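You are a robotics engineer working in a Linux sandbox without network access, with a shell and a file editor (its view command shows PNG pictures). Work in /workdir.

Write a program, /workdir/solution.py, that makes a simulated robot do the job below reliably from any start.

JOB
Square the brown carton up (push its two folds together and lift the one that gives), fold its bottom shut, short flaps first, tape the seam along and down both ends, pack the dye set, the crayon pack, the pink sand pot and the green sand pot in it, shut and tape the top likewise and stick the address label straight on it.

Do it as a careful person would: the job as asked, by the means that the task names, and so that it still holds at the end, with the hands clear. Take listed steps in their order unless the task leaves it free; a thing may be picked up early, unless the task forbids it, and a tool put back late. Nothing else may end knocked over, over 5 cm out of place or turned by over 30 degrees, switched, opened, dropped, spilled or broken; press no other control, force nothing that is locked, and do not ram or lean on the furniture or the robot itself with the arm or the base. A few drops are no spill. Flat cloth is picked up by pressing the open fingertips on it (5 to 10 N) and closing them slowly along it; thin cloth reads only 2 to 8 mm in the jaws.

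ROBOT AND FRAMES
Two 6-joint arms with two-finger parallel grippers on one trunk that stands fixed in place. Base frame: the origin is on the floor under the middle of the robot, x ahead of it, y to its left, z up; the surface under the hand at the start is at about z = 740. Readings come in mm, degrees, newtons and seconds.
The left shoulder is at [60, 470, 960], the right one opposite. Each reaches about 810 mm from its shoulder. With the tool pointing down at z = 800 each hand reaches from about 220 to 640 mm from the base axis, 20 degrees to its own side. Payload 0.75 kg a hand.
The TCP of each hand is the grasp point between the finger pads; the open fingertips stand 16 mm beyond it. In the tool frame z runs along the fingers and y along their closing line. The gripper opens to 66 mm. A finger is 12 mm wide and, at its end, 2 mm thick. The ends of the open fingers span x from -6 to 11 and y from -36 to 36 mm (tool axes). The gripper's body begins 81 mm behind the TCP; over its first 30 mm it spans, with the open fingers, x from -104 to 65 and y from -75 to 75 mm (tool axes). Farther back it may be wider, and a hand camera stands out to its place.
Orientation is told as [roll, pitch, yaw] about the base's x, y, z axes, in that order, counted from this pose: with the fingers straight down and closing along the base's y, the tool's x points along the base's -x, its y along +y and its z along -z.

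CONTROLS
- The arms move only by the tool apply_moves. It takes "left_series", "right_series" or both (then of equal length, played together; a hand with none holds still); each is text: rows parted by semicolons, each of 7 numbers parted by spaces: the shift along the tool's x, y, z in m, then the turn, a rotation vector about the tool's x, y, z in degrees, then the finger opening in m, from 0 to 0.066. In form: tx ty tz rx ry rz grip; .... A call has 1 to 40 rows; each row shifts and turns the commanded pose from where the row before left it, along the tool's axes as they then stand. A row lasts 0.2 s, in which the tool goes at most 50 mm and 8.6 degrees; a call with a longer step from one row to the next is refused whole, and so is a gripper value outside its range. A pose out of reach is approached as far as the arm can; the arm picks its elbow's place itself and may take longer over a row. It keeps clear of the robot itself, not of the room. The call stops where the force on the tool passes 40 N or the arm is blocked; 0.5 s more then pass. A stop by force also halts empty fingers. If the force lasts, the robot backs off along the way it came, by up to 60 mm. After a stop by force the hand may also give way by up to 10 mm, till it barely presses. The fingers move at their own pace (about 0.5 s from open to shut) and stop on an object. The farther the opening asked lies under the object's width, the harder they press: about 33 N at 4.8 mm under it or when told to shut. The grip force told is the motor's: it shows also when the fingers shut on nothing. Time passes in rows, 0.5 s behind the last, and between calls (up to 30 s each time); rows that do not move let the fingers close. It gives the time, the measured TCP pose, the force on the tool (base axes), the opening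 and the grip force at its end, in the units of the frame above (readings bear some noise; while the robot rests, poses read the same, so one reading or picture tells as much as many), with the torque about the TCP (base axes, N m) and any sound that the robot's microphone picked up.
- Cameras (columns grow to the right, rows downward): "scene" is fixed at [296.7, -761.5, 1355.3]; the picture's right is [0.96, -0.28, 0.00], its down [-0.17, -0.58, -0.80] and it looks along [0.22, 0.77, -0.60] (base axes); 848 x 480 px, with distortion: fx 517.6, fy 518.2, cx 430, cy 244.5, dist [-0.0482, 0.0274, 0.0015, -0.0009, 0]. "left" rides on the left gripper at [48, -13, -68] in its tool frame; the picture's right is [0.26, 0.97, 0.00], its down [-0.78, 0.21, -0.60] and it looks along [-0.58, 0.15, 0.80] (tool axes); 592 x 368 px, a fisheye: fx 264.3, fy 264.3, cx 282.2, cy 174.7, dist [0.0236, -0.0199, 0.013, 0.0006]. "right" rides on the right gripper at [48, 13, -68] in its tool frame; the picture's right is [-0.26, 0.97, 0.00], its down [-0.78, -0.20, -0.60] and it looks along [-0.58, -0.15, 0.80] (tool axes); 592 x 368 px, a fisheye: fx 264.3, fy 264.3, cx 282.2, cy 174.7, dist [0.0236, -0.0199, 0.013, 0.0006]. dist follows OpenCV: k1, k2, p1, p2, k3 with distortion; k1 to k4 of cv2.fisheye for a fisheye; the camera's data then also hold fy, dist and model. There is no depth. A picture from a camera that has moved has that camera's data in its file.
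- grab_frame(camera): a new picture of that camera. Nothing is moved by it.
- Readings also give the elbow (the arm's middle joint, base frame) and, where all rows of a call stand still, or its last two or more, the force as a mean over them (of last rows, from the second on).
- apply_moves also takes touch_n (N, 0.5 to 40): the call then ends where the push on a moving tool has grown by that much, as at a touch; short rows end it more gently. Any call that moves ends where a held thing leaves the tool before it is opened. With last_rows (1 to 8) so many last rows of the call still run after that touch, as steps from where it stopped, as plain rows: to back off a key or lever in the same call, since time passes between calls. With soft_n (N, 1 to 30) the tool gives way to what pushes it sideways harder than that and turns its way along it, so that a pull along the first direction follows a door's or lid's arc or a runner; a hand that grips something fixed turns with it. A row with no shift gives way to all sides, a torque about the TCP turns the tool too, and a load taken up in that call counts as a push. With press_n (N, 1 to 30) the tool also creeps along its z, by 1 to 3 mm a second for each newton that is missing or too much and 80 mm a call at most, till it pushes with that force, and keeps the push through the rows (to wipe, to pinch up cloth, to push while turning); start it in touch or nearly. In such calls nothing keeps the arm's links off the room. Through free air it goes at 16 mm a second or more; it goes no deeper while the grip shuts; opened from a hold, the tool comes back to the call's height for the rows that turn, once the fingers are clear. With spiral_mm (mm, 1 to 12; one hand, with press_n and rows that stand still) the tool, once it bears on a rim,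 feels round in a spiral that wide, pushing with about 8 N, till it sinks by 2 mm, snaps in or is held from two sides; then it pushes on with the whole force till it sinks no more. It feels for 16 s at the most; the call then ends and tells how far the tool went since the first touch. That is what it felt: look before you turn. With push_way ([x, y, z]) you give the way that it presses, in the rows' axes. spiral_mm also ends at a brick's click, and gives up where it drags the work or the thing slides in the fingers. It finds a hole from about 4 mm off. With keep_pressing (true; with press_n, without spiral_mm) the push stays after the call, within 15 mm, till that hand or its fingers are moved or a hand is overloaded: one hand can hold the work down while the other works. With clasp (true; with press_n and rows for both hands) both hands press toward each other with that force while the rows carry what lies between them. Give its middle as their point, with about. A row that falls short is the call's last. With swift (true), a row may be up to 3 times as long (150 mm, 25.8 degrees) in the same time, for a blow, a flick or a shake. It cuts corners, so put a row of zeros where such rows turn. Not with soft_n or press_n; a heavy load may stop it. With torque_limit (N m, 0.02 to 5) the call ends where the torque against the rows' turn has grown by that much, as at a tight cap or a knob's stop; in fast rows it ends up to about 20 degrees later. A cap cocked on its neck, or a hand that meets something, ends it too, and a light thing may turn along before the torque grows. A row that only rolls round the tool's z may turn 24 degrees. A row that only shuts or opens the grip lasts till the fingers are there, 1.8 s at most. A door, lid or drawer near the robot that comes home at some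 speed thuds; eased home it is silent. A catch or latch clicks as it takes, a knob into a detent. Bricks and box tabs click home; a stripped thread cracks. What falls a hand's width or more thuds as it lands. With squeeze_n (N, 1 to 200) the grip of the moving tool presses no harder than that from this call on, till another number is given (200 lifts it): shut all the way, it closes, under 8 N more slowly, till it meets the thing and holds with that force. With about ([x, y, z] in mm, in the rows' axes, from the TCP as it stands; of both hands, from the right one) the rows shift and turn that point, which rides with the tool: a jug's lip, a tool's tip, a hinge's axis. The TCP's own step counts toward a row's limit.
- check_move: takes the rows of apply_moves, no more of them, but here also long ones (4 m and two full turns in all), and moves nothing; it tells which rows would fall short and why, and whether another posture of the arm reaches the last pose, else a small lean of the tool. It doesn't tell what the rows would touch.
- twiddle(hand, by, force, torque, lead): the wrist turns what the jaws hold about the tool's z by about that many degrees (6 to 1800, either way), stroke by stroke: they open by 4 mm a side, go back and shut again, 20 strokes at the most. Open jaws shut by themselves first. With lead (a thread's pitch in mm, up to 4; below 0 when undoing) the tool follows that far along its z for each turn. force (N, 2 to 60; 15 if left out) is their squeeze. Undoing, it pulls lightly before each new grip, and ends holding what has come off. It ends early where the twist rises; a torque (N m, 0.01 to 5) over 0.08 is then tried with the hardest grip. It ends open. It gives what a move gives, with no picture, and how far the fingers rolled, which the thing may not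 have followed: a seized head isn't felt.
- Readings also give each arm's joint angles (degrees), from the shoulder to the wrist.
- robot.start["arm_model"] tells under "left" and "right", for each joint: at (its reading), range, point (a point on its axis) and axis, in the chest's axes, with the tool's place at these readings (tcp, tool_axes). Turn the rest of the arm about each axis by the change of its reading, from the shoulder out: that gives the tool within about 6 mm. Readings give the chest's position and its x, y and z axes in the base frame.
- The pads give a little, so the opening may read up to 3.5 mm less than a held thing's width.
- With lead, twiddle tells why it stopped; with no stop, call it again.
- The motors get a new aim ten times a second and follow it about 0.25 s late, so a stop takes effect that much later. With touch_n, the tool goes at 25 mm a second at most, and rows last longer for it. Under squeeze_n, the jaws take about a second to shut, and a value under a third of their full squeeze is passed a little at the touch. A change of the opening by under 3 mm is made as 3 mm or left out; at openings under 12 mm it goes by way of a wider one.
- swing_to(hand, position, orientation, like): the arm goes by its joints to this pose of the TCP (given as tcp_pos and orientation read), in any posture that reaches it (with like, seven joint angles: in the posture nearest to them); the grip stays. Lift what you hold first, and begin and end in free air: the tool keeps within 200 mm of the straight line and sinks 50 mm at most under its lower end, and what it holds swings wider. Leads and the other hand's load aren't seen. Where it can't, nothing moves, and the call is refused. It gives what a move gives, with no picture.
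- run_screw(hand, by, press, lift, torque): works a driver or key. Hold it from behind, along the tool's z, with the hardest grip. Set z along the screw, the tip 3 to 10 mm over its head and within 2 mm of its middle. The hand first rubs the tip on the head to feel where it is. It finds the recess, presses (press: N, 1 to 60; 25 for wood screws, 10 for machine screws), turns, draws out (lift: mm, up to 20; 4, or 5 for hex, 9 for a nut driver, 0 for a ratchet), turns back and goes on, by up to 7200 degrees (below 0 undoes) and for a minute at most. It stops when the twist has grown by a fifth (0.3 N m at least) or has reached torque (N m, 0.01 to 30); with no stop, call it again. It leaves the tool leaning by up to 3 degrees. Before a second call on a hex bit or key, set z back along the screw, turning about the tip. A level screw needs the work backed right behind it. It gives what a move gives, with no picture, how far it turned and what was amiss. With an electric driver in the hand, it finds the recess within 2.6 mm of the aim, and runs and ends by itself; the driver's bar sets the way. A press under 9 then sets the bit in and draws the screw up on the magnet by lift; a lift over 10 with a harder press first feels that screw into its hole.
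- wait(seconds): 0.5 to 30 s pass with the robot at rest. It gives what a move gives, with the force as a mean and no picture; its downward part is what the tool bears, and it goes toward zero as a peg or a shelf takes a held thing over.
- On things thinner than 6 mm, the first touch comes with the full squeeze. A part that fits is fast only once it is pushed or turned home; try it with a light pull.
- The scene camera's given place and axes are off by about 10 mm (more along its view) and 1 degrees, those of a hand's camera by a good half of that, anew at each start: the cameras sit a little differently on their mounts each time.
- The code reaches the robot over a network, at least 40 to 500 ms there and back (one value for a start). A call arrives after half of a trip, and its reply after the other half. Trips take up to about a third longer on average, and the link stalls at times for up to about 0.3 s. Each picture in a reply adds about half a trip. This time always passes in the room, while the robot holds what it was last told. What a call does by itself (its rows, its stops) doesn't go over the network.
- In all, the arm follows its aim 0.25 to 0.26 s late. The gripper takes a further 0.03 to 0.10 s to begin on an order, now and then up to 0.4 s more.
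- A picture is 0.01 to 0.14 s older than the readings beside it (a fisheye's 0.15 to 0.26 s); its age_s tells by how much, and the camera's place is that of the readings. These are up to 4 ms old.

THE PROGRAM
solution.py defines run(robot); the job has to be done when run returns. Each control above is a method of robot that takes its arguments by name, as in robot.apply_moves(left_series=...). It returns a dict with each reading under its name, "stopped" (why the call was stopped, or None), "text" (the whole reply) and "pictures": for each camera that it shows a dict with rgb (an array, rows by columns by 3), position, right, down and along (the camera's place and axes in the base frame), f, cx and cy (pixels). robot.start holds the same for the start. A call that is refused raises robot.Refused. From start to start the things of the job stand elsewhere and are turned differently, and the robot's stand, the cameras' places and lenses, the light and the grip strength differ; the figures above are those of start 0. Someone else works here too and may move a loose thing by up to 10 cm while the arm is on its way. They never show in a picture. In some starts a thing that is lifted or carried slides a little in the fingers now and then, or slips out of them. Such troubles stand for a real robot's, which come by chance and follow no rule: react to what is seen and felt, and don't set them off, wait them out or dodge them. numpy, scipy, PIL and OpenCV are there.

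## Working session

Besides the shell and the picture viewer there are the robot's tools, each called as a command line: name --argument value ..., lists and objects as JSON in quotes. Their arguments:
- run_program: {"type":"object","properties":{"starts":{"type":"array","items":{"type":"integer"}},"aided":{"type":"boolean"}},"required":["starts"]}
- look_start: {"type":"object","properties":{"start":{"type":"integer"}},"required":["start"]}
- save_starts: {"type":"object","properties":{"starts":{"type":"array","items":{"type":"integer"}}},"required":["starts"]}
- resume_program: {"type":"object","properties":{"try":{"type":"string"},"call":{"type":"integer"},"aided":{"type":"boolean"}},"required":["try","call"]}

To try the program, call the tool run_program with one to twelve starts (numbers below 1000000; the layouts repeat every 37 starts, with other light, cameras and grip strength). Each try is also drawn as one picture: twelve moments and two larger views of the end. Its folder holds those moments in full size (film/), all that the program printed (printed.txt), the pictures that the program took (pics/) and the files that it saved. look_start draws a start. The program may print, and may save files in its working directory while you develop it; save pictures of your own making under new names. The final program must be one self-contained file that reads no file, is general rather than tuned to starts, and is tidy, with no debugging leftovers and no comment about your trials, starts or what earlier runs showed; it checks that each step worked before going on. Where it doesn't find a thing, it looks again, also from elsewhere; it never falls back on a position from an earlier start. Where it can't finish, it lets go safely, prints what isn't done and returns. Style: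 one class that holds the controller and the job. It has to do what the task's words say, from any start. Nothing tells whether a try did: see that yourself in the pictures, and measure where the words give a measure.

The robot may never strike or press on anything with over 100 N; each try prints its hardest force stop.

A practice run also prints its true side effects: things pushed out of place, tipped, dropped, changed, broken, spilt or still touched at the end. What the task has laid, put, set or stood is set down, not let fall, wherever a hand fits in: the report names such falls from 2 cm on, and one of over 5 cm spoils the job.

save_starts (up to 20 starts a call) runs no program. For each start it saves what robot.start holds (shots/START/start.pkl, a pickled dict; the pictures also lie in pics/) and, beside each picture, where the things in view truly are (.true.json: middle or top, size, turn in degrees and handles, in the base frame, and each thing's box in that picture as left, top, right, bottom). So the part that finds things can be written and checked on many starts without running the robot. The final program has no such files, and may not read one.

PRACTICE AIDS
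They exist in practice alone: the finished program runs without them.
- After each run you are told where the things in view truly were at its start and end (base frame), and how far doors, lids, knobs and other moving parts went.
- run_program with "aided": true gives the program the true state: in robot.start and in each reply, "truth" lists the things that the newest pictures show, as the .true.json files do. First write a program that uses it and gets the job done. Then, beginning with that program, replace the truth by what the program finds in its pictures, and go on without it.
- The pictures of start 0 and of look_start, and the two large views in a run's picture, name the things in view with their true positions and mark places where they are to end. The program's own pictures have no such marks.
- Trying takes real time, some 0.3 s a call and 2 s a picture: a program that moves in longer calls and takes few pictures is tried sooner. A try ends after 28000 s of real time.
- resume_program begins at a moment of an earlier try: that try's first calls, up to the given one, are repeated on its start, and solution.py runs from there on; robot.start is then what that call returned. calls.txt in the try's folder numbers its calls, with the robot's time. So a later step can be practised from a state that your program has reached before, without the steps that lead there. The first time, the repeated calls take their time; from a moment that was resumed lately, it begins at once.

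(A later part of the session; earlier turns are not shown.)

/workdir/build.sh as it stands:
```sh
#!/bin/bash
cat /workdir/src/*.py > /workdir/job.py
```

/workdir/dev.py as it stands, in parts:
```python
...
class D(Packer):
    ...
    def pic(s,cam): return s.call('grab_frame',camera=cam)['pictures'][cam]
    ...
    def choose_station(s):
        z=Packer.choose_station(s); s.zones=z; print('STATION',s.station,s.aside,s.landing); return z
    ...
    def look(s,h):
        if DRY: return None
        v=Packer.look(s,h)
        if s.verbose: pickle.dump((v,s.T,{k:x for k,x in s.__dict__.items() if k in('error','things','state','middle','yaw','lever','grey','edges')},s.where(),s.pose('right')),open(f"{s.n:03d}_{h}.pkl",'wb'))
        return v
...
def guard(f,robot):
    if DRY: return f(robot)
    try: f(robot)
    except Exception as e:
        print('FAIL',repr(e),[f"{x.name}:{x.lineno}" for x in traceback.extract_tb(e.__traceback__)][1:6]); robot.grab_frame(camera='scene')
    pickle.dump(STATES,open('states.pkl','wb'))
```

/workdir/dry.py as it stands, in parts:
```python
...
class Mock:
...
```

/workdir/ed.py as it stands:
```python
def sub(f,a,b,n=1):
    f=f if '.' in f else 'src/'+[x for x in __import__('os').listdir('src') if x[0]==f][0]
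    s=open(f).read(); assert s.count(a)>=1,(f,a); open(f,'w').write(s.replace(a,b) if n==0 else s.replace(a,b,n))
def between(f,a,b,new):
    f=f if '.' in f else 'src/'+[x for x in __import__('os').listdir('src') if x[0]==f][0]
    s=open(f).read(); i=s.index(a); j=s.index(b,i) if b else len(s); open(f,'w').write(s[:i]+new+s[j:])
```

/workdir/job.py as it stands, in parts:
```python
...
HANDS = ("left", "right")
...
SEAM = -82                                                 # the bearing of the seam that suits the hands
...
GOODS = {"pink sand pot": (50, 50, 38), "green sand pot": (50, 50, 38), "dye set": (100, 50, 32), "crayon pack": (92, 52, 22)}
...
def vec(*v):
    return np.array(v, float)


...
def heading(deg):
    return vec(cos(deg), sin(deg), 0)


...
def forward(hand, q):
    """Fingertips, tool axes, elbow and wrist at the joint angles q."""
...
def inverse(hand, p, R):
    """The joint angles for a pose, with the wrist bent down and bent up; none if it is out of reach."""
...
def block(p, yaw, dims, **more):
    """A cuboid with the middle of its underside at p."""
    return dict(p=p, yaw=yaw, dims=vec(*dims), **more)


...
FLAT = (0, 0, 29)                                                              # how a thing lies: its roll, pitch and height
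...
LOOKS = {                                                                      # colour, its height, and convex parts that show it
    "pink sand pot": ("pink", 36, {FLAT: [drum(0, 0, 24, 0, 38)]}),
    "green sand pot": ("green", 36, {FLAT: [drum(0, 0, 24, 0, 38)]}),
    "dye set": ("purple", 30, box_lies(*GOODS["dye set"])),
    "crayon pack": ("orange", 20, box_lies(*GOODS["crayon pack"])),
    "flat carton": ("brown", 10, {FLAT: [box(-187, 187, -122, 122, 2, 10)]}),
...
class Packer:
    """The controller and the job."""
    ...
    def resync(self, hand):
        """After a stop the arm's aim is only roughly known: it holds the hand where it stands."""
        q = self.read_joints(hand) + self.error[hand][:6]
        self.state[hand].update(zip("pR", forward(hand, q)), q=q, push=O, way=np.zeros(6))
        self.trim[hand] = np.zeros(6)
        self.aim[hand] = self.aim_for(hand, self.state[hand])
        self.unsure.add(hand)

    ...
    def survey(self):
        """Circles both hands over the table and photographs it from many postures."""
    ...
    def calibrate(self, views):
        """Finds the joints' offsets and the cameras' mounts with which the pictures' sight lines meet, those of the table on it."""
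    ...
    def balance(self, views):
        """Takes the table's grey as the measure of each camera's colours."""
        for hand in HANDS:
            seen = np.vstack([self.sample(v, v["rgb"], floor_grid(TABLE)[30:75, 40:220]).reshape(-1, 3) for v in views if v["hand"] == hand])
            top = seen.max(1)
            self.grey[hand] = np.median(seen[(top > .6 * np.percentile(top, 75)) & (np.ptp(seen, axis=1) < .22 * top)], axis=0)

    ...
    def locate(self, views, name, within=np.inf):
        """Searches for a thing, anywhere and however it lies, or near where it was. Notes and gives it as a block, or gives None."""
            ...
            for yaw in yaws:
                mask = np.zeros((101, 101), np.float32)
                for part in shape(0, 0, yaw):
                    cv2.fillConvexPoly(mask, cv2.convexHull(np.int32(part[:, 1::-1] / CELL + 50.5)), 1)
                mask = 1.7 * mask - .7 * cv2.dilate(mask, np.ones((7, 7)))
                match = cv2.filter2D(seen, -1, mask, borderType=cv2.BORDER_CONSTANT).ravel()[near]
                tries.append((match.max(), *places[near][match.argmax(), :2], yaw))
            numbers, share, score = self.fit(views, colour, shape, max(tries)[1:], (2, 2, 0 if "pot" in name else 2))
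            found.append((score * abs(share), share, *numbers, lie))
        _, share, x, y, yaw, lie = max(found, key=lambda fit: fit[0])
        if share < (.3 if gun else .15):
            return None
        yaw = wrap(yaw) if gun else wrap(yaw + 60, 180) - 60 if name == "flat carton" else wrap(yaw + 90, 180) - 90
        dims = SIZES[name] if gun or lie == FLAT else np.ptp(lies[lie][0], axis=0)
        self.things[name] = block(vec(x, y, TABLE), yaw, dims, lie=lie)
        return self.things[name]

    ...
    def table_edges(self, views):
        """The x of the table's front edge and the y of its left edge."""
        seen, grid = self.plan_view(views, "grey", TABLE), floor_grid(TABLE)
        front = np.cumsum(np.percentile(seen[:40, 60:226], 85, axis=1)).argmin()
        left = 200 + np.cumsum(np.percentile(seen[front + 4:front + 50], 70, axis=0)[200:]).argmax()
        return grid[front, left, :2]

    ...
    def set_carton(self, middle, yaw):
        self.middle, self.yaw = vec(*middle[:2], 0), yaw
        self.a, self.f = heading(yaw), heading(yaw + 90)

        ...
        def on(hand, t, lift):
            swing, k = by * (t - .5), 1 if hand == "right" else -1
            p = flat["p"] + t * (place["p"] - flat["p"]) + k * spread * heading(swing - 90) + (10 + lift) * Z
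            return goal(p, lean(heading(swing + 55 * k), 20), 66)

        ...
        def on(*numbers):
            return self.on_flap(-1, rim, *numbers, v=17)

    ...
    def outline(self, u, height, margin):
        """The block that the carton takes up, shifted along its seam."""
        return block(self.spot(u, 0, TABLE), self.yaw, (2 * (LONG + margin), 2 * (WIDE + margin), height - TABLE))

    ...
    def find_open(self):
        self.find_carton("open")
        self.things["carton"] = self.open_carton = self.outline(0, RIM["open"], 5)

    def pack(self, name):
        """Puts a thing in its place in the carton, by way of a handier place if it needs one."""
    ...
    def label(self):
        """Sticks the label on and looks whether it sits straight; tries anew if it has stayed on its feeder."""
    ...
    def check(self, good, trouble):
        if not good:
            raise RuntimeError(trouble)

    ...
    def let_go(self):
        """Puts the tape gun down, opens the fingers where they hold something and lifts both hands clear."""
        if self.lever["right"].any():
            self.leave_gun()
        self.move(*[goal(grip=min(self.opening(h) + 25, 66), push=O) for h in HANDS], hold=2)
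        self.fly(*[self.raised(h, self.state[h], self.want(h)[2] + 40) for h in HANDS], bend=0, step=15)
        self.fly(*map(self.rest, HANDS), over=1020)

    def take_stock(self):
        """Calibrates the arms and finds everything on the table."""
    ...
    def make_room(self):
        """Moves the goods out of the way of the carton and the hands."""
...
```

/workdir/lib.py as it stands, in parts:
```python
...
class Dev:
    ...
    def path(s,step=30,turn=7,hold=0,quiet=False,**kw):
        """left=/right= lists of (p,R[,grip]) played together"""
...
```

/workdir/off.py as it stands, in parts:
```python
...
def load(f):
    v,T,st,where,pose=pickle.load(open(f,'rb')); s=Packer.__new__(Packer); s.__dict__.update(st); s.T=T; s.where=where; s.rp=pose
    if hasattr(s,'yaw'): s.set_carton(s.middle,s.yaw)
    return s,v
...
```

```bash
cd /workdir && ls -d runs/*/states.pkl | sed 's/_start.*//' | sort | uniq -c | tail -20; ls runs/*/survey.pkl | wc -l; ls runs/092_start255 | head -30 | tr '\n' ' '; ls runs/092_start255/pics | head -50 | tr '\n' ' '; cat sm lg2
```

```text
      1 runs/076
     12 runs/077
      3 runs/078
      6 runs/079
      6 runs/080
      5 runs/081
      6 runs/082
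     12 runs/083
      3 runs/084
     12 runs/085
     12 runs/086
     12 runs/087
     12 runs/089
      1 runs/090
     12 runs/092
      1 runs/093
      1 runs/094
      1 runs/095
      1 runs/096
      1 runs/097
12
032_left.pkl 036_left.pkl 045_left.pkl 049_left.pkl 058_left.pkl 062_left.pkl 071_left.pkl 075_left.pkl 084_left.pkl 085_right.pkl 093_left.pkl 094_right.pkl 102_left.pkl 103_right.pkl 119_left.pkl 120_right.pkl 130_left.pkl 131_right.pkl 191_left.pkl 192_right.pkl 199_left.pkl 200_right.pkl 207_right.pkl 214_left.pkl 249_left.pkl 250_right.pkl 259_left.pkl 260_right.pkl 266_right.pkl 273_left.pkl #!/bin/bash
# sm RUN [n]: summary lines + last n lines per start
for d in $(ls -d /workdir/runs/$1_start* | sort -V); do echo "== $(basename $d)"; grep -E "${3:-CARTON|PLACE|STATION|NOT SEEN}" $d/log.txt | cut -c1-170; tail -${2:-3} $d/log.txt | cut -c1-230; done
#!/bin/bash
# lg2 RUN_startN first last [width]
awk -v a=$2 -v b=$3 '{ if (match($0,/^\[[0-9]+/)) {n=substr($0,2,RLENGTH-1)+0}; if (n>=a && n<=b) print }' /workdir/runs/$1/log.txt | cut -c1-${4:-150}ls: cannot access 'runs/092_start255/pics': No such file or directory
```

```bash
cd /workdir && cat > lies.py <<'EOF'
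"""scores of the lies of the boxes on saved pictures"""
import sys; sys.path.insert(0,'/workdir')
from off import *
from multiprocessing import Pool
def scores(s,views,name):
    out=[]; old=Packer.fit
    def fit(v,c,sh,g,st,rounds=3):
        r=old(s,v,c,sh,g,st,rounds)
        if rounds==3: out.append(r)
        return r
    s.fit=fit; s.things={}; b=Packer.locate(s,views,name); del s.fit
    return b,[r[2]*abs(r[1]) for r in out],[r[1] for r in out]
def one(d):
    o=[]
    x=pickle.load(open(f'/workdir/runs/{d}/survey.pkl','rb'))
    return d,type(x),len(x)
if __name__=='__main__':
    d=sorted(glob.glob('runs/077*'))[0][5:]
    x=pickle.load(open(f'/workdir/runs/{d}/survey.pkl','rb')); print(type(x),len(x),[type(y) for y in x][:4])
    print(x[0].keys() if isinstance(x[0],dict) else x[0][0].keys())
EOF
export OMP_NUM_THREADS=1; python3 lies.py; cat runs/098_start319/pics/379_left.json; ls runs/098_start319/pics | sed -n '/^3[6-9]/p;/^4/p' | grep png | tr '\n' ' '; cat v/t3.out
```

```text
<class 'tuple'> 2 [<class 'list'>, <class 'dict'>]
dict_keys(['position', 'right', 'down', 'along', 'f', 'cx', 'cy', 'fy', 'dist', 'model', 'age_s', 'rgb', 'hand', 'q', 'opening', 'mount'])
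{"position": [334.1, 419.6, 1140.0], "right": [-0.1511, 0.9608, 0.2322], "down": [0.984, 0.1237, 0.1282], "along": [0.0945, 0.2479, -0.9642], "f": 264.3, "cx": 282.2, "cy": 174.7, "fy": 264.3, "dist": [0.0236, -0.0199, 0.013, 0.0006], "model": "fisheye", "age_s": 0.224}364_left.png 369_left.png 376_left.png 379_left.png 382_left.png 385_left.png 389_left.png 390_right.png 393_left.png 397_left.png 398_right.png 401_left.png 404_left.png 408_left.png 417_left.png 420_left.png 424_left.png 427_left.png 431_left.png 434_left.png 435_right.png 438_left.png 442_left.png 452_left.png 455_left.png 458_left.png 461_left.png 464_left.png 467_left.png 468_right.png 471_left.png 
```

```bash
cd /workdir && cat > lies.py <<'EOF'
"""scores of the lies of the boxes on saved pictures"""
import sys; sys.path.insert(0,'/workdir')
from off import *
from multiprocessing import Pool
def scores(s,views,name):
    out=[]; old=Packer.fit
    def fit(v,c,sh,g,st,rounds=3):
        r=old(s,v,c,sh,g,st,rounds)
        if rounds==3: out.append(r)
        return r
    s.fit=fit; s.things={}; b=Packer.locate(s,views,name); del s.fit
    sc=vec(*[r[2]*abs(r[1]) for r in out])
    return f"{name[:3]} {b and b['lie']==FLAT or b and b['lie']} {np.round(100*sc/sc[0]).astype(int)} sh {[round(r[1],2) for r in out]}"
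def blank():
    s=Packer.__new__(Packer); s.error={h:np.zeros(12) for h in HANDS}; s.grey={}; s.things={}; s.resync=lambda h:0; return s
def one(d):
    views,T=pickle.load(open(f'{d}/survey.pkl','rb')); s=blank(); s.calibrate(views); s.balance(views)
    L=[v for v in views if v['hand']=='left']
    return d+' '+str(np.round(L[0]['mount'][0],2))+'\n'+'\n'.join('   '+' | '.join(scores(s,V,n) for n in('dye set','crayon pack')) for V in (views,L[1::2]))
if __name__=='__main__':
    for r in Pool(2).map(one,sorted(glob.glob('runs/077*'))): print(r)
EOF
export OMP_NUM_THREADS=1; time python3 lies.py; cat v/t3.out
```

```text
runs/077_start0 [ 48.  -12.8 -83.8]
   dye True [100  65   4] sh [np.float32(0.95), np.float32(0.82), np.float32(0.2)] | cra True [100  47  10] sh [np.float32(0.93), np.float32(0.6), np.float32(0.32)]
   dye True [100  73  14] sh [np.float32(0.96), np.float32(0.87), np.float32(0.37)] | cra True [100  63  14] sh [np.float32(0.96), np.float32(0.81), np.float32(0.4)]
runs/077_start1 [ 48.4 -11.5 -84. ]
   dye True [100  71   7] sh [np.float32(0.91), np.float32(0.74), np.float32(0.24)] | cra True [100  44  12] sh [np.float32(0.95), np.float32(0.74), np.float32(0.38)]
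   dye True [100  78  22] sh [np.float32(0.91), np.float32(0.82), np.float32(0.45)] | cra True [100  -4  25] sh [np.float32(0.95), np.float32(-0.32), np.float32(0.59)]
runs/077_start10 [ 48.2 -11.6 -84.6]
   dye True [100  66  31] sh [np.float32(0.9), np.float32(0.82), np.float32(0.67)] | cra True [100  45   9] sh [np.float32(0.95), np.float32(0.66), np.float32(0.29)]
   dye True [100  59  19] sh [np.float32(0.88), np.float32(0.78), np.float32(0.54)] | cra True [100 -14  35] sh [np.float32(0.93), np.float32(-0.49), np.float32(0.58)]
runs/077_start11 [ 48.6 -12.2 -83.7]
   dye True [100  64  10] sh [np.float32(0.93), np.float32(0.78), np.float32(0.34)] | cra True [100  54 -33] sh [np.float32(0.92), np.float32(0.66), np.float32(-0.67)]
   dye True [100  74  16] sh [np.float32(0.92), np.float32(0.85), np.float32(0.44)] | cra True [100  76 -16] sh [np.float32(0.95), np.float32(0.82), np.float32(-0.65)]
runs/077_start2 [ 48.  -11.4 -84.2]
   dye True [100  54   7] sh [np.float32(0.66), np.float32(0.47), np.float32(0.18)] | cra True [100  32 -23] sh [np.float32(0.91), np.float32(0.56), np.float32(-0.65)]
   dye True [100  59   6] sh [np.float32(0.67), np.float32(0.52), np.float32(0.17)] | cra True [100  55   1] sh [np.float32(0.96), np.float32(0.8), np.float32(0.19)]
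runs/077_start3 [ 48.1 -11.5 -84.9]
   dye True [100  57   6] sh [np.float32(0.93), np.float32(0.81), np.float32(0.25)] | cra True [100  42 -34] sh [np.float32(0.93), np.float32(0.56), np.float32(-0.79)]
   dye True [100  60  19] sh [np.float32(0.93), np.float32(0.83), np.float32(0.49)] | cra True [100  54  20] sh [np.float32(0.93), np.float32(0.67), np.float32(0.4)]
runs/077_start4 [ 48.4 -12.2 -83.2]
   dye True [100  52  10] sh [np.float32(0.86), np.float32(0.63), np.float32(0.28)] | cra True [100  34 -45] sh [np.float32(0.79), np.float32(0.51), np.float32(-0.6)]
   dye True [100  70  13] sh [np.float32(0.88), np.float32(0.75), np.float32(0.34)] | cra True [100  45  29] sh [np.float32(0.93), np.float32(0.69), np.float32(0.51)]
runs/077_start5 [ 47.6 -13.1 -83.8]
   dye True [100  67   9] sh [np.float32(0.93), np.float32(0.8), np.float32(0.28)] | cra True [100  62  13] sh [np.float32(0.81), np.float32(0.69), np.float32(0.33)]
   dye True [100  76  21] sh [np.float32(0.96), np.float32(0.88), np.float32(0.49)] | cra True [100  68  17] sh [np.float32(0.9), np.float32(0.79), np.float32(0.4)]
runs/077_start6 [ 48.2 -11.4 -83.8]
   dye True [100  78  14] sh [np.float32(0.94), np.float32(0.81), np.float32(0.35)] | cra True [100  39 -34] sh [np.float32(0.93), np.float32(0.66), np.float32(-0.71)]
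   dye True [100  85  21] sh [np.float32(0.95), np.float32(0.88), np.float32(0.45)] | cra True [100  53  14] sh [np.float32(0.92), np.float32(0.8), np.float32(0.41)]
runs/077_start7 [ 48.9 -12.  -83.2]
   dye True [100  71   7] sh [np.float32(0.89), np.float32(0.74), np.float32(0.28)] | cra True [100  40 -35] sh [np.float32(0.92), np.float32(0.61), np.float32(-0.66)]
   dye True [100  54  36] sh [np.float32(0.7), np.float32(0.77), np.float32(0.63)] | cra True [100  57  -6] sh [np.float32(0.96), np.float32(0.8), np.float32(-0.58)]
runs/077_start8 [ 47.2 -11.3 -84.4]
   dye True [100  62  16] sh [np.float32(0.94), np.float32(0.86), np.float32(0.5)] | cra True [100  40 -31] sh [np.float32(0.95), np.float32(0.64), np.float32(-0.72)]
   dye True [100  61  21] sh [np.float32(0.92), np.float32(0.86), np.float32(0.58)] | cra True [100  58  13] sh [np.float32(0.96), np.float32(0.83), np.float32(0.4)]
runs/077_start9 [ 48.1 -12.9 -84. ]
   dye True [100  57  14] sh [np.float32(0.93), np.float32(0.83), np.float32(0.4)] | cra True [100  45 -32] sh [np.float32(0.93), np.float32(0.68), np.float32(-0.64)]
   dye True [100  70  20] sh [np.float32(0.92), np.float32(0.85), np.float32(0.49)] | cra True [100  59  29] sh [np.float32(0.97), np.float32(0.8), np.float32(0.59)]
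real	1m49.920s
user	1m44.698s
sys	0m1.498s
```

save_starts --starts '[319,326]'

```text
shots/319: start.pkl, pics/000_scene.true.json, pics/000_right.true.json, pics/000_left.true.json
shots/326: start.pkl, pics/000_scene.true.json, pics/000_right.true.json, pics/000_left.true.json
```

```bash
cd /workdir && ls runs/098_start319/pics | grep png | head -24 | tr '\n' ' '; cat v/t3.out
```

```text
000_left.png 000_right.png 000_scene.png 006_left.png 007_right.png 009_left.png 010_right.png 013_left.png 014_right.png 016_left.png 018_right.png 020_left.png 021_right.png 024_left.png 025_right.png 027_left.png 028_right.png 031_left.png 032_right.png 039_left.png 044_left.png 055_left.png 060_left.png 072_left.png (26, 1) TUG right green sand pot [-45.   53.6   0. ]
```

```bash
cd /workdir && cat >> off.py <<'EOF'
def raw_views(d,start,nums):
    """hand pictures of an unaided run; the joints are worked back from the camera's place"""
    st=pickle.load(open(f'/workdir/shots/{start}/start.pkl','rb')); out=[]
    for f in sorted(glob.glob(f'/workdir/runs/{d}/pics/*_left.json')+glob.glob(f'/workdir/runs/{d}/pics/*_right.json')):
        n=int(f.split('/')[-1][:3]); h=f.split('_')[-1][:-5]
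        if n not in nums: continue
        P=st['pictures'][h]; p,R=forward(h,np.delete(vec(*st[h+'_joint angles']),2))[:2]; m=R.T@(vec(*P['position'])-p),R.T@np.column_stack([P[x] for x in('right','down','along')])
        j=json.load(open(f)); A=np.column_stack([j[x] for x in('right','down','along')]); R=Rotation.from_matrix(A@m[1].T).as_matrix(); p=vec(*j['position'])-R@m[0]
        out.append(dict(j,rgb=cv2.imread(f[:-4]+'png')[...,::-1].copy(),hand=h,q=inverse(h,p,R)[0],mount=m,n=n))
    return out
EOF
cat > t8.py <<'EOF'
from lies import *
V=raw_views('098_start319',319,range(1,33)); s=blank(); s.calibrate(V); s.balance(V); print(s.error); s.edges=s.table_edges(V)
for n in LOOKS: print(n,s.locate(V,n))
pickle.dump((s.error,s.grey,s.things,s.edges),open('st/319.pkl','wb'))
for nums in (range(376,386),range(417,428),range(452,465)):
    W=raw_views('098_start319',319,nums); print(len(W),scores(s,W,'crayon pack'),s.things)
V=raw_views('098_start326',326,range(1,31)); print(len(V)); s=blank(); s.calibrate(V); s.balance(V); s.edges=s.table_edges(V)
for n in LOOKS: print(n,s.locate(V,n))
pickle.dump((s.error,s.grey,s.things,s.edges),open('st/326.pkl','wb'))
EOF
export OMP_NUM_THREADS=1; time python3 t8.py
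```

```text
{'left': array([-2.2,  0.1, -0.8,  6.7,  1.5,  1.9,  5. ,  0.5, -5.1, -0.1,  0.2, -0.1]), 'right': array([ 0.4, -0.3,  0.4, -1. , -0.7,  5.2,  4.7,  2.6, -0.7,  0.5, -0.2,  0.2])}
pink sand pot {'p': array([428.5, 140.5, 740. ]), 'yaw': np.float64(-10.0), 'dims': array([50., 50., 38.]), 'lie': (0, 0, 29)}
green sand pot {'p': array([382. , 269.5, 740. ]), 'yaw': np.float64(-10.0), 'dims': array([50., 50., 38.]), 'lie': (0, 0, 29)}
dye set {'p': array([263., 158., 740.]), 'yaw': np.float64(-82.5), 'dims': array([100.,  50.,  32.]), 'lie': (0, 0, 29)}
crayon pack {'p': array([459.5,  17.5, 740. ]), 'yaw': np.float64(-179.0), 'dims': array([92., 52., 22.]), 'lie': (0, 0, 29)}
flat carton {'p': array([ 409.5, -207. ,  740. ]), 'yaw': np.float64(-89.0), 'dims': array([374., 244.,  13.]), 'lie': (0, 0, 29)}
tape gun {'p': array([ 448., -544.,  740.]), 'yaw': np.float64(8.5), 'dims': array([307., 125.,  58.]), 'lie': (0, 0, 29)}
label {'p': array([554., 135., 740.]), 'yaw': np.float64(-90.5), 'dims': array([ 76., 114.,  75.]), 'lie': (0, 0, 29)}
4 cra on edge [100 809 222] sh [np.float32(0.27), np.float32(0.78), np.float32(0.39)] {'crayon pack': {'p': array([569.5, 262.5, 740. ]), 'yaw': np.float64(-51.0), 'dims': array([92., 22., 52.]), 'lie': 'on edge'}}
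4 cra on edge [ 100 1368  300] sh [np.float32(0.19), np.float32(0.71), np.float32(0.31)] {'crayon pack': {'p': array([575., 260., 740.]), 'yaw': np.float64(-52.0), 'dims': array([92., 22., 52.]), 'lie': 'on edge'}}
5 cra on edge [ 100 1134  290] sh [np.float32(0.21), np.float32(0.74), np.float32(0.37)] {'crayon pack': {'p': array([564. , 261.5, 740. ]), 'yaw': np.float64(-52.5), 'dims': array([92., 22., 52.]), 'lie': 'on edge'}}
14
pink sand pot {'p': array([533. ,  17.5, 740. ]), 'yaw': np.float64(-10.0), 'dims': array([50., 50., 38.]), 'lie': (0, 0, 29)}
green sand pot {'p': array([411.5, 235. , 740. ]), 'yaw': np.float64(-10.0), 'dims': array([50., 50., 38.]), 'lie': (0, 0, 29)}
dye set {'p': array([448., -39., 740.]), 'yaw': np.float64(-83.0), 'dims': array([100.,  50.,  32.]), 'lie': (0, 0, 29)}
crayon pack {'p': array([437.5,  72.5, 740. ]), 'yaw': np.float64(-3.0), 'dims': array([92., 52., 22.]), 'lie': (0, 0, 29)}
flat carton {'p': array([ 478., -311.,  740.]), 'yaw': np.float64(-84.0), 'dims': array([374., 244.,  13.]), 'lie': (0, 0, 29)}
tape gun {'p': array([ 500., -644.,  740.]), 'yaw': np.float64(8.5), 'dims': array([307., 125.,  58.]), 'lie': (0, 0, 29)}
label {'p': array([620.,  42., 740.]), 'yaw': np.float64(-90.0), 'dims': array([ 76., 114.,  75.]), 'lie': (0, 0, 29)}
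real	0m37.038s
user	0m26.196s
sys	0m0.250s
```

```bash
cd /workdir && export OMP_NUM_THREADS=1 && python3 - <<'EOF'
from ed import *
sub('f',"found.append((score * abs(share), share, *numbers, lie))","found.append((score * abs(share) * (1 if gun or lie == FLAT else .8), share, *numbers, lie))")
EOF
bash build.sh; cat sweep.py | head -30; cat > t9.py <<'EOF'
import os,sys; os.environ['DRY']='1'
from sweep import *
def setup(n,lay):
    s=D(Mock(str(lay))); s.W=set(); s.take_stock()
    _,_,s.things,s.edges=pickle.load(open(f'st/{n}.pkl','rb')); label,s.flat=s.things['label'],s.things.pop('flat carton')
    s.things['feeder']=block(label['p']+26*heading(label['yaw']+90),label['yaw'],(120,118,74))
    s.check=lambda g,t:(None if g or not('room' in t or 'no hand' in t or 'reach' in t) else Packer.check(s,g,t))
    s.pic=lambda c:0
    def transfer(n,h,g,e): print('  transfer',n,h,g); return True
    s.transfer=transfer; s.fly=s.go=s.move=lambda *a,**k:None; L=[]
    def slide(hands,on): L.append(on(hands[0],1,0)['p']-on(hands[0],0,0)['p']); print('  slide',hands,on(hands[0],0,0)['p'],on(hands[0],0,0)['R'][:,2],L[-1])
    def search(h,n): s.things[n]=block(s.things[n]['p']+L[-1],s.things[n]['yaw'],GOODS[n])
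    s.slide,s.search=slide,search
    return s
t=time.time()
s=setup(326,30); s.things['pink sand pot']['p']=vec(560,20,740); print(s.things['label']); s.make_room(); print(time.time()-t)
s=setup(326,30); s.make_room(); print(time.time()-t)
s=setup(319,23); s.make_room(); s.set_carton(s.station-s.aside*heading(SEAM),SEAM); s.things['carton']=s.open_carton=s.outline(0,913,5)
s.pack('dye set'); s.things['crayon pack']=block(vec(565,262,740),-52,(92,22,52)); s.pack('crayon pack'); print(time.time()-t)
EOF
python3 t9.py; cat v/t3.out
```

```text
import sys,os; sys.path.insert(0,'/workdir')
from dry import *
from dev import *
from multiprocessing import Pool
import io,contextlib
def fresh():
    s=D(Mock('9')); s.W=set(); s.things={'tape gun':block(vec(440,-560,TABLE),10,SIZES['tape gun'],lie=FLAT)}; s.gun_home=s.things['tape gun']; return s
def tr(s,f):
    e=io.StringIO()
    try:
        with contextlib.redirect_stderr(e): f()
    except RuntimeError as x:
        import traceback; s.W.add('FAIL@'+[x.name for x in traceback.extract_tb(x.__traceback__) if x.name not in('move','go','fly','plan','arc','line','route','<dictcomp>')][-1]+str(x)[3:9])
    if e.getvalue(): s.W.add('AIM')
def station(a):
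    x,y,yaw=a; W=set()
    for side in('bottom','top'):
        for st in ('shut','tape'):
            s=fresh(); s.set_carton(vec(x,y),yaw); s.station=s.middle
            tr(s,lambda:getattr(s,st)(side)); W|={side[0]+':'+w for w in s.W}
    s=fresh(); s.set_carton(vec(x,y),yaw); tr(s,lambda:s.turn_over(s.middle)); W|=s.W
    return a,W
def flat(a):
    x,y,yaw=a; s=fresh(); s.set_carton(vec(x,y,0)-75*heading(yaw),yaw); tr(s,s.square_up); tr(s,lambda:s.find_carton('lying',45))
    tr(s,lambda:s.stand_up(45,vec(378,-5,0)+120*heading(-82),-82)); tr(s,lambda:s.find_carton('standing',45)); tr(s,lambda:s.lock_square(120))
    return a,s.W
if __name__=='__main__':
    R=Pool(2).map(eval(sys.argv[2]),eval(sys.argv[1])); common=set.intersection(*[w for _,w in R]); print('ALL',sorted(common))
    for a,W in R: print(a,'; '.join(sorted(W-common)).replace('HANDS NEAR','HN').replace('left','l').replace('right','r').replace('STRETCHED','STR').replace('find_carton','fc').replace('tape_half','th').replace('spin_carton','spin'))
{'p': array([620.,  42., 740.]), 'yaw': np.float64(-90.0), 'dims': array([ 76., 114.,  75.]), 'lie': (0, 0, 29)}
PLACE [ 478. -311.  -84.] -> [ 420. -180.  -90.]
STATION [380. -10.   0.] 30 -30
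  transfer crayon pack left (0, 28, 0, 0, 0)
PARKED crayon pack [437.5  72.5] [505. 268.]
  transfer dye set left (0, 40, 0, 0, 0)
PARKED dye set [448. -39.] [605. 268.]
  transfer pink sand pot left (0, 50, 0, 0, 45)
PARKED pink sand pot [560.  20.] [385. 308.]
4.1814515590667725
PLACE [ 478. -311.  -84.] -> [ 420. -180.  -90.]
STATION [380. -10.   0.] 30 -30
  transfer crayon pack left (0, 28, 0, 0, 0)
PARKED crayon pack [437.5  72.5] [505. 268.]
  transfer dye set left (0, 28, -20, 0, 0)
PARKED dye set [448. -39.] [625. 288.]
  transfer pink sand pot left (0, 40, 0, 0, 0)
PARKED pink sand pot [533.   17.5] [545. 168.]
7.826001167297363
PLACE [ 409.5 -207.   -89. ] -> [ 420. -140.  -83.]
STATION [370. -10.   0.] 20 -20
  transfer crayon pack left (180, 28, 0, 0, 0)
PARKED crayon pack [459.5  17.5] [495. 318.]
  transfer dye set left (180, 8, 0, 0, 0)
PARKED dye set [263. 158.] [615. 378.]
  transfer pink sand pot left (20, 18, 0, 0, 0)
PARKED pink sand pot [428.5 140.5] [375. 378.]
  transfer green sand pot left (260, 18, 0, 0, 0)
PARKED green sand pot [382.  269.5] [455. 398.]
  transfer dye set left (180, 26, 28, 0, 0)
TROUBLE 0 no hand gets at the crayon pack ['park:90', 'park:1387']
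  slide ['left'] [565. 262. 789.] [ 0.3  0.  -0.9] [37.1 59.4  0. ]
  transfer crayon pack left (0, 26, 28, 0, 0)
14.497259855270386
(26, 1) TUG right green sand pot [-45.   53.6   0. ]
[ 0  0  6 27 28 13]

real	5m3.208s
user	7m45.269s
sys	0m0.287s
```

```bash
cd /workdir && wc -l runs/098_start319/calls.txt && tail -2 runs/098_start319/calls.txt && cat > solution.py <<'EOF'
import sys; sys.path.insert(0,'/workdir')
from dev import *
def edge(r):
    s=D(r); s.error,s.grey,s.things,s.edges=pickle.load(open('/workdir/st/319.pkl','rb'))
    for h in HANDS: s.resync(h)
    label,s.flat=s.things['label'],s.things.pop('flat carton')
    s.things['feeder']=block(label['p']+26*heading(label['yaw']+90),label['yaw'],(120,118,74))
    s.choose_station(); s.set_carton(s.station-s.aside*heading(SEAM),SEAM); del s.things['dye set']
    s.pic('scene'); s.find_open()
    for n in ('crayon pack','pink sand pot','green sand pot')[:1]: s.search('left',n)
    V=[s.look('left')]
    for n in ('pink sand pot','green sand pot'): s.search('left',n)
    s.pack('crayon pack'); s.pic('scene'); s.find_open()
def under(r):
    s=D(r); s.pic('scene'); s.take_stock(); s.make_room(); s.let_go(); s.pic('scene')
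def run(robot): guard(edge if robot.start['time_s']>500 else under,robot)
EOF
```

```text
427 runs/098_start319/calls.txt
426 868.2 s apply_moves
427 871.2 s apply_moves
```

resume_program --try "098_start326" --call 93 --aided true

```text
start 326: the program ran to its end; ended at 258 s after 48 calls; force stops 0; side effects: none; picture: runs/100_start326/film.png
truly, at the start (base frame, mm): brown carton middle [467.0, -233.0, 742.0], turned -85.0 degrees; dye set middle [444.0, -40.0, 756.0], turned -82.0 degrees; brown carton inside top [425.0, -237.0, 818.0], turned -85.0 degrees; crayon pack middle [434.0, 71.0, 751.0], turned 177.0 degrees; sand pot middle [529.0, 16.0, 759.0], turned 175.0 degrees; sand pot middle [408.0, 233.0, 759.0], turned 178.0 degrees; address label middle [616.0, 40.0, 815.0], turned -91.0 degrees; brown carton left bottom flap middle [381.0, -206.0, 748.0], turned to 0.0 degrees (shut 90.0, open 0.0); brown carton front bottom flap middle [381.0, -241.0, 742.0], turned to 0.0 degrees (shut 90.0, open 0.0); brown carton left wall middle [463.0, -198.0, 748.0], turned to 2.0 degrees (shut 90.0, open 0.0); brown carton left top flap middle [545.0, -190.0, 748.0], turned to 0.0 degrees (shut 90.0, open 0.0); brown carton back bottom flap middle [394.0, -390.0, 751.0], turned to 0.0 degrees (shut 90.0, open 0.0); brown carton front top flap middle [553.0, -225.0, 742.0], turned to 0.0 degrees (shut 90.0, open 0.0); brown carton back wall middle [480.0, -382.0, 751.0], turned to 178.0 degrees (shut 90.0, open 0.0); brown carton right bottom flap middle [402.0, -425.0, 744.0], turned to -0.0 degrees (shut 90.0, open 0.0); brown carton right wall middle [484.0, -417.0, 744.0], turned to 2.0 degrees (shut 90.0, open 0.0)
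truly, at the end (base frame, mm): brown carton middle [467.0, -233.0, 742.0], turned -85.0 degrees; dye set middle [616.0, 286.0, 756.0], turned -18.0 degrees; brown carton inside top [425.0, -237.0, 818.0], turned -85.0 degrees; crayon pack middle [498.0, 267.0, 751.0], turned 115.0 degrees; sand pot middle [540.0, 165.0, 759.0], turned -154.0 degrees; sand pot middle [408.0, 233.0, 759.0], turned 178.0 degrees; address label middle [616.0, 40.0, 815.0], turned -91.0 degrees; brown carton back bottom flap middle [394.0, -390.0, 751.0], turned to 0.0 degrees (shut 90.0, open 0.0); brown carton back wall middle [480.0, -382.0, 751.0], turned to 178.0 degrees (shut 90.0, open 0.0); brown carton right bottom flap middle [402.0, -425.0, 744.0], turned to -0.0 degrees (shut 90.0, open 0.0); brown carton front bottom flap middle [381.0, -241.0, 742.0], turned to 0.0 degrees (shut 90.0, open 0.0); brown carton left bottom flap middle [381.0, -206.0, 748.0], turned to 0.0 degrees (shut 90.0, open 0.0); brown carton right wall middle [484.0, -417.0, 744.0], turned to 2.0 degrees (shut 90.0, open 0.0); brown carton left wall middle [463.0, -198.0, 748.0], turned to 2.0 degrees (shut 90.0, open 0.0); brown carton back top flap middle [566.0, -374.0, 751.0], turned to 0.0 degrees (shut 90.0, open 0.0); brown carton right top flap middle [566.0, -410.0, 744.0], turned to -0.0 degrees (shut 90.0, open 0.0)
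truly, parts that move: brown carton left bottom flap turns from 90 (shut) to 0 (open) degrees: 0 at the start, 0 to 0 on the way, 0 at the end; brown carton front bottom flap turns from 90 (shut) to 0 (open) degrees: 0 at the start, 0 to 0 on the way, 0 at the end; brown carton left wall turns from 90 (shut) to 0 (open) degrees: 2 at the start, 2 to 2 on the way, 2 at the end; brown carton left top flap turns from 90 (shut) to 0 (open) degrees: 0 at the start, 0 to 0 on the way, 0 at the end; brown carton back bottom flap turns from 90 (shut) to 0 (open) degrees: 0 at the start, 0 to 0 on the way, 0 at the end; brown carton front top flap turns from 90 (shut) to 0 (open) degrees: 0 at the start, 0 to 0 on the way, 0 at the end; brown carton back wall turns from 90 (shut) to 0 (open) degrees: 178 at the start, 178 to 178 on the way, 178 at the end; brown carton right bottom flap turns from 90 (shut) to 0 (open) degrees: -0 at the start, -0 to -0 on the way, -0 at the end
```

resume_program --try "098_start319" --call 427 --aided true

```text
start 319: the program ran to its end; ended at 991 s after 80 calls; force stops 0; side effects: none; picture: runs/101_start319/film.png
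truly, at the start (base frame, mm): brown carton middle [410.0, -125.0, 742.0], turned -90.0 degrees; dye set middle [263.0, 164.0, 756.0], turned -83.0 degrees; brown carton inside top [368.0, -125.0, 818.0], turned -90.0 degrees; crayon pack middle [460.0, 22.0, 751.0], turned 1.0 degrees; sand pot middle [429.0, 146.0, 759.0], turned 115.0 degrees; sand pot middle [383.0, 276.0, 759.0], turned 55.0 degrees; address label middle [555.0, 140.0, 815.0], turned -90.0 degrees; brown carton left wall middle [410.0, -90.0, 748.0], turned to 2.0 degrees (shut 90.0, open 0.0); brown carton front bottom flap middle [324.0, -125.0, 742.0], turned to 0.0 degrees (shut 90.0, open 0.0); brown carton back wall middle [410.0, -275.0, 751.0], turned to 178.0 degrees (shut 90.0, open 0.0); brown carton left bottom flap middle [328.0, -90.0, 748.0], turned to 0.0 degrees (shut 90.0, open 0.0); brown carton back bottom flap middle [324.0, -275.0, 751.0], turned to 0.0 degrees (shut 90.0, open 0.0); brown carton front top flap middle [496.0, -125.0, 742.0], turned to 0.0 degrees (shut 90.0, open 0.0); brown carton right wall middle [410.0, -310.0, 744.0], turned to 2.0 degrees (shut 90.0, open 0.0); brown carton left top flap middle [492.0, -90.0, 748.0], turned to 0.0 degrees (shut 90.0, open 0.0); brown carton right bottom flap middle [328.0, -310.0, 744.0], turned to -0.0 degrees (shut 90.0, open 0.0)
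truly, at the end (base frame, mm): brown carton middle [285.0, 2.0, 790.0], turned 97.0 degrees; dye set middle [370.0, 36.0, 762.0], turned -173.0 degrees; crayon pack middle [380.0, -30.0, 758.0], turned 4.0 degrees; sand pot middle [374.0, 382.0, 759.0], turned 128.0 degrees; sand pot middle [452.0, 403.0, 759.0], turned 155.0 degrees; address label middle [555.0, 140.0, 815.0], turned -90.0 degrees; brown carton right top flap middle [348.0, 124.0, 872.0], turned to 1.2 degrees (shut 90.0, open 0.0); brown carton left top flap middle [374.0, -98.0, 872.0], turned to -1.3 degrees (shut 90.0, open 0.0); brown carton front top flap middle [285.0, 2.0, 876.0], turned to 0.6 degrees (shut 90.0, open 0.0); brown carton right wall middle [348.0, 125.0, 790.0], turned to 87.4 degrees (shut 90.0, open 0.0); brown carton left wall middle [374.0, -97.0, 790.0], turned to 87.4 degrees (shut 90.0, open 0.0); brown carton back top flap middle [437.0, 26.0, 876.0], turned to -1.5 degrees (shut 90.0, open 0.0); brown carton right bottom flap middle [354.0, 88.0, 746.0], turned to 90.0 degrees (shut 90.0, open 0.0); brown carton left bottom flap middle [368.0, -59.0, 746.0], turned to 90.0 degrees (shut 90.0, open 0.0); brown carton back wall middle [437.0, 26.0, 790.0], turned to 92.6 degrees (shut 90.0, open 0.0); brown carton front bottom flap middle [323.0, 6.0, 742.0], turned to 90.3 degrees (shut 90.0, open 0.0)
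truly, parts that move: brown carton left wall turns from 90 (shut) to 0 (open) degrees: 2 at the start, 2 to 102.2 on the way, 87.4 at the end; brown carton front bottom flap turns from 90 (shut) to 0 (open) degrees: 0 at the start, -1.4 to 90.4 on the way, 90.3 at the end; brown carton back wall turns from 90 (shut) to 0 (open) degrees: 178 at the start, 77.8 to 178 on the way, 92.6 at the end; brown carton left bottom flap turns from 90 (shut) to 0 (open) degrees: 0 at the start, 0 to 149.8 on the way, 90 at the end; brown carton back bottom flap turns from 90 (shut) to 0 (open) degrees: 0 at the start, -13.2 to 90.4 on the way, 90.3 at the end; brown carton front top flap turns from 90 (shut) to 0 (open) degrees: 0 at the start, -0.1 to 2.1 on the way, 0.6 at the end; brown carton right wall turns from 90 (shut) to 0 (open) degrees: 2 at the start, 2 to 102.2 on the way, 87.4 at the end; brown carton left top flap turns from 90 (shut) to 0 (open) degrees: 0 at the start, -1.4 to 0 on the way, -1.3 at the end
```

```bash
cd /workdir; ./lg2 100_start326 0 200 170 | tail -45; echo; ./lg2 101_start319 440 600 120 | grep -v "fly\|search:" | cut -c1-130 | tail -50
```

```text
   SEEN pink sand pot [564.5  21.5 -20. ] err [4.5 1.5 0. ] 0.50
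   SEEN green sand pot [412.  234.5 -10. ] err [4.  1.5 0. ] 0.59
   SEEN dye set [620.5 288.  -18. ] err [4.5 2.  0. ] 0.15
   SEEN crayon pack [502.5 269.  -65. ] err [4.5 2.  0. ] 0.30
   SEEN flat carton [ 478. -311.  -84.] err [ 4.5 -3.3  1. ] 0.91
   SEEN tape gun [ 500. -644.    8.] err [ 6.  2. -2.] (0, 0, 29) tilt 0 11/0.06 12/0.05 12/0.05 25/0.16 25/0.16
   SEEN label [621.   41.5 -90.5] err [5.  1.5 0.5] 0.82
EDGES [280. 350.] ERR {'left': array([ 1. ,  0.2, -0.2, -3.3, -1. ,  3.1, -0.1, -6.1,  2.7, -0.1, -0.4, -0.1]), 'right': array([-0.7, -0.3, -0.2,  2.3, -0.3,  0.6, -5.8, 
PLACE [ 478. -311.  -84.] -> [ 420. -180.  -90.]
STATION [380. -10.   0.] 30 -30
[29|224] hover:750 l 413,102,1035 e 0,1,3 g66 F2 r 414,-396,1044 e 1,0,2 g66 F3   | 474,-308,746 y-85 t0 
[32|232] hover:750 l 520,36,823 e -2,-1,-1 g66 F2 r 400,-331,1000 e 0,-1,-0 g66 F3  
   SEEN pink sand pot [567.  20. -20.] err [7. 0. 0.] 0.39
[34|235] carry:1355 l 566,20,758 e -1,0,-1 g66 F8  
[35|237] carry:1358 l 567,19,759 e -0,-1,-0 g47 F4  
[36|240] carry:1359 l 524,36,819 e -1,0,-0 g47 F11  
   GRIP pink sand pot [-1.5] 0.31
[38|241] bring:1343 l 524,35,865 e -0,-0,-0 g47 F5  
[39|243] bring:1343 l 546,170,864 e 1,2,-1 g47 F9  
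[40|245] bring:1344 l 546,168,789 e 1,0,0 g47 F6  
[41|247] set_down:461 l 546,168,760 e 1,0,1 g47 F6  
[42|248] transfer:1374 l 546,168,759 e 1,0,-0 g62 F2  
[43|250] transfer:1375 l 545,170,867 e 0,2,2 g62 F3  
PARKED pink sand pot [564.5  21.5] [545. 168.]
[44|252] let_go:1590 l 545,170,867 e -0,2,2 g66 F1 r 399,-331,997 e -1,-1,-3 g66 F2  
[45|253] let_go:1591 l 546,169,906 e 1,1,1 g66 F4 r 400,-330,1039 e -0,-0,-1 g66 F4  
[46|255] let_go:1592 l 545,168,1024 e 0,0,4 g66 F4 r 400,-330,1040 e -0,-0,-0 g66 F4  
[47|258] let_go:1592 l 404,328,1001 e 4,-2,1 g66 F2 r 400,-330,1001 e 0,-0,1 g66 F3  
```

```bash
cd /workdir && grep -v "search:" runs/101_start319/log.txt | cut -c1-140 | tail -48
```

```text
STATION [370. -10.   0.] 20 -20
[2|873] look_at:760 l 402,331,999 e 1,-0,-1 g66 F3 r 400,-331,1000 e -0,-0,-1 g66 F3  
[5|878] look_at:760 l 318,200,1014 e 1,-0,1 g66 F7 r 316,-180,1014 e -1,0,1 g66 F3   | 361,14,790 y97 t90 lbf90 lw87 rbf90
   CARTON open guess [367.2   9.8 -82. ] seen [359.7  10.3 -85.5   0. ] err [-1.3 -3.7 -2.5] share 0.79 361,14,790 y97 t90 fbf90 lbf90 lw87 
   GOODS dye set -21,11,22 y2 t5; crayon pack -234,221,26 y-58 t90; sand pot 0 -366,42,19 y-56 t0; sand pot 1 -381,121,19 y-30 t0;
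   SEEN crayon pack [564. 261. -52.] err [ 1. -4.  2.] 0.42
   SEEN pink sand pot [372.5 376.5 -20. ] err [-1.5 -5.5  0. ] 0.64
   SEEN green sand pot [451.5 398.  -20. ] err [-0.5 -5.   0. ] 0.63
TROUBLE 44 no hand gets at the crayon pack ['park:90', 'park:1387']
[46|931] slide:803 l 330,149,1049 e 0,-1,-1 g66 F6 r 315,-180,1012 e -2,0,-1 g66 F1  
[47|934] slide:803 l 544,262,848 e 2,1,-1 g0 F3 r 400,-331,1000 e 0,-1,0 g66 F5  
[48|937] slide:804 l 567,260,796 e 3,-1,7 g0 F21  
[49|940] slide:806 l 597,323,779 e -5,3,-10 g0 F8  
[50|942] slide:807 l 573,320,869 e 1,0,0 g0 F7  
   SEEN crayon pack [577.5 271.  -56. ] err [-0.5 -4.   2. ] 0.50
[63|961] hover:750 l 331,149,1050 e 1,-1,-0 g66 F10 r 403,-331,1002 e 3,-1,2 g66 F1  
[64|964] hover:750 l 563,292,813 e 1,-2,-0 g66 F4 r 403,-331,1001 e 3,-1,1 g66 F1  
   SEEN crayon pack [580.5 268.  -58. ] err [ 2.5 -7.   0. ] 0.87
[66|968] carry:1355 l 595,246,748 e -1,2,-1 g66 F6  
[67|970] carry:1358 l 596,245,747 e 1,1,-2 g51 F4  
[68|972] carry:1359 l 596,244,808 e 1,0,-0 g51 F5  
   GRIP crayon pack [0.8] 0.84
[70|974] bring:1343 l 596,244,942 e 1,-0,-1 g51 F4  
[71|978] bring:1343 l 405,-33,942 e -1,-1,-1 g51 F11  
[72|980] bring:1344 l 406,-32,793 e -0,-0,-3 g51 F4  
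[73|982] set_down:461 l 410,-32,775 e 4,-1,8 g51 F10  
[74|983] transfer:1374 l 411,-33,776 e 5,-2,9 g62 F10  
[75|985] transfer:1375 l 405,-33,944 e -2,-2,1 g62 F3  
[77|986] look_at:760 l 405,-30,974 e -1,1,1 g62 F3 r 402,-332,1001 e 2,-2,1 g66 F1  
[78|990] look_at:760 l 310,198,1013 e -0,-2,-0 g66 F6 r 309,-180,1015 e -1,0,2 g66 F4  
   CARTON open guess [359.7  10.3 -85.5] seen [359.7  10.8 -85.2   0. ] err [-1.3 -3.2 -2.2] share 0.79 361,14,790 y97 t90 bbf90 fbf90 lbf90
   GOODS dye set -21,11,22 y2 t5; crayon pack 45,15,18 y-1 t0; sand pot 0 -366,43,19 y-57 t0; sand pot 1 -380,123,19 y-30 t0;
```

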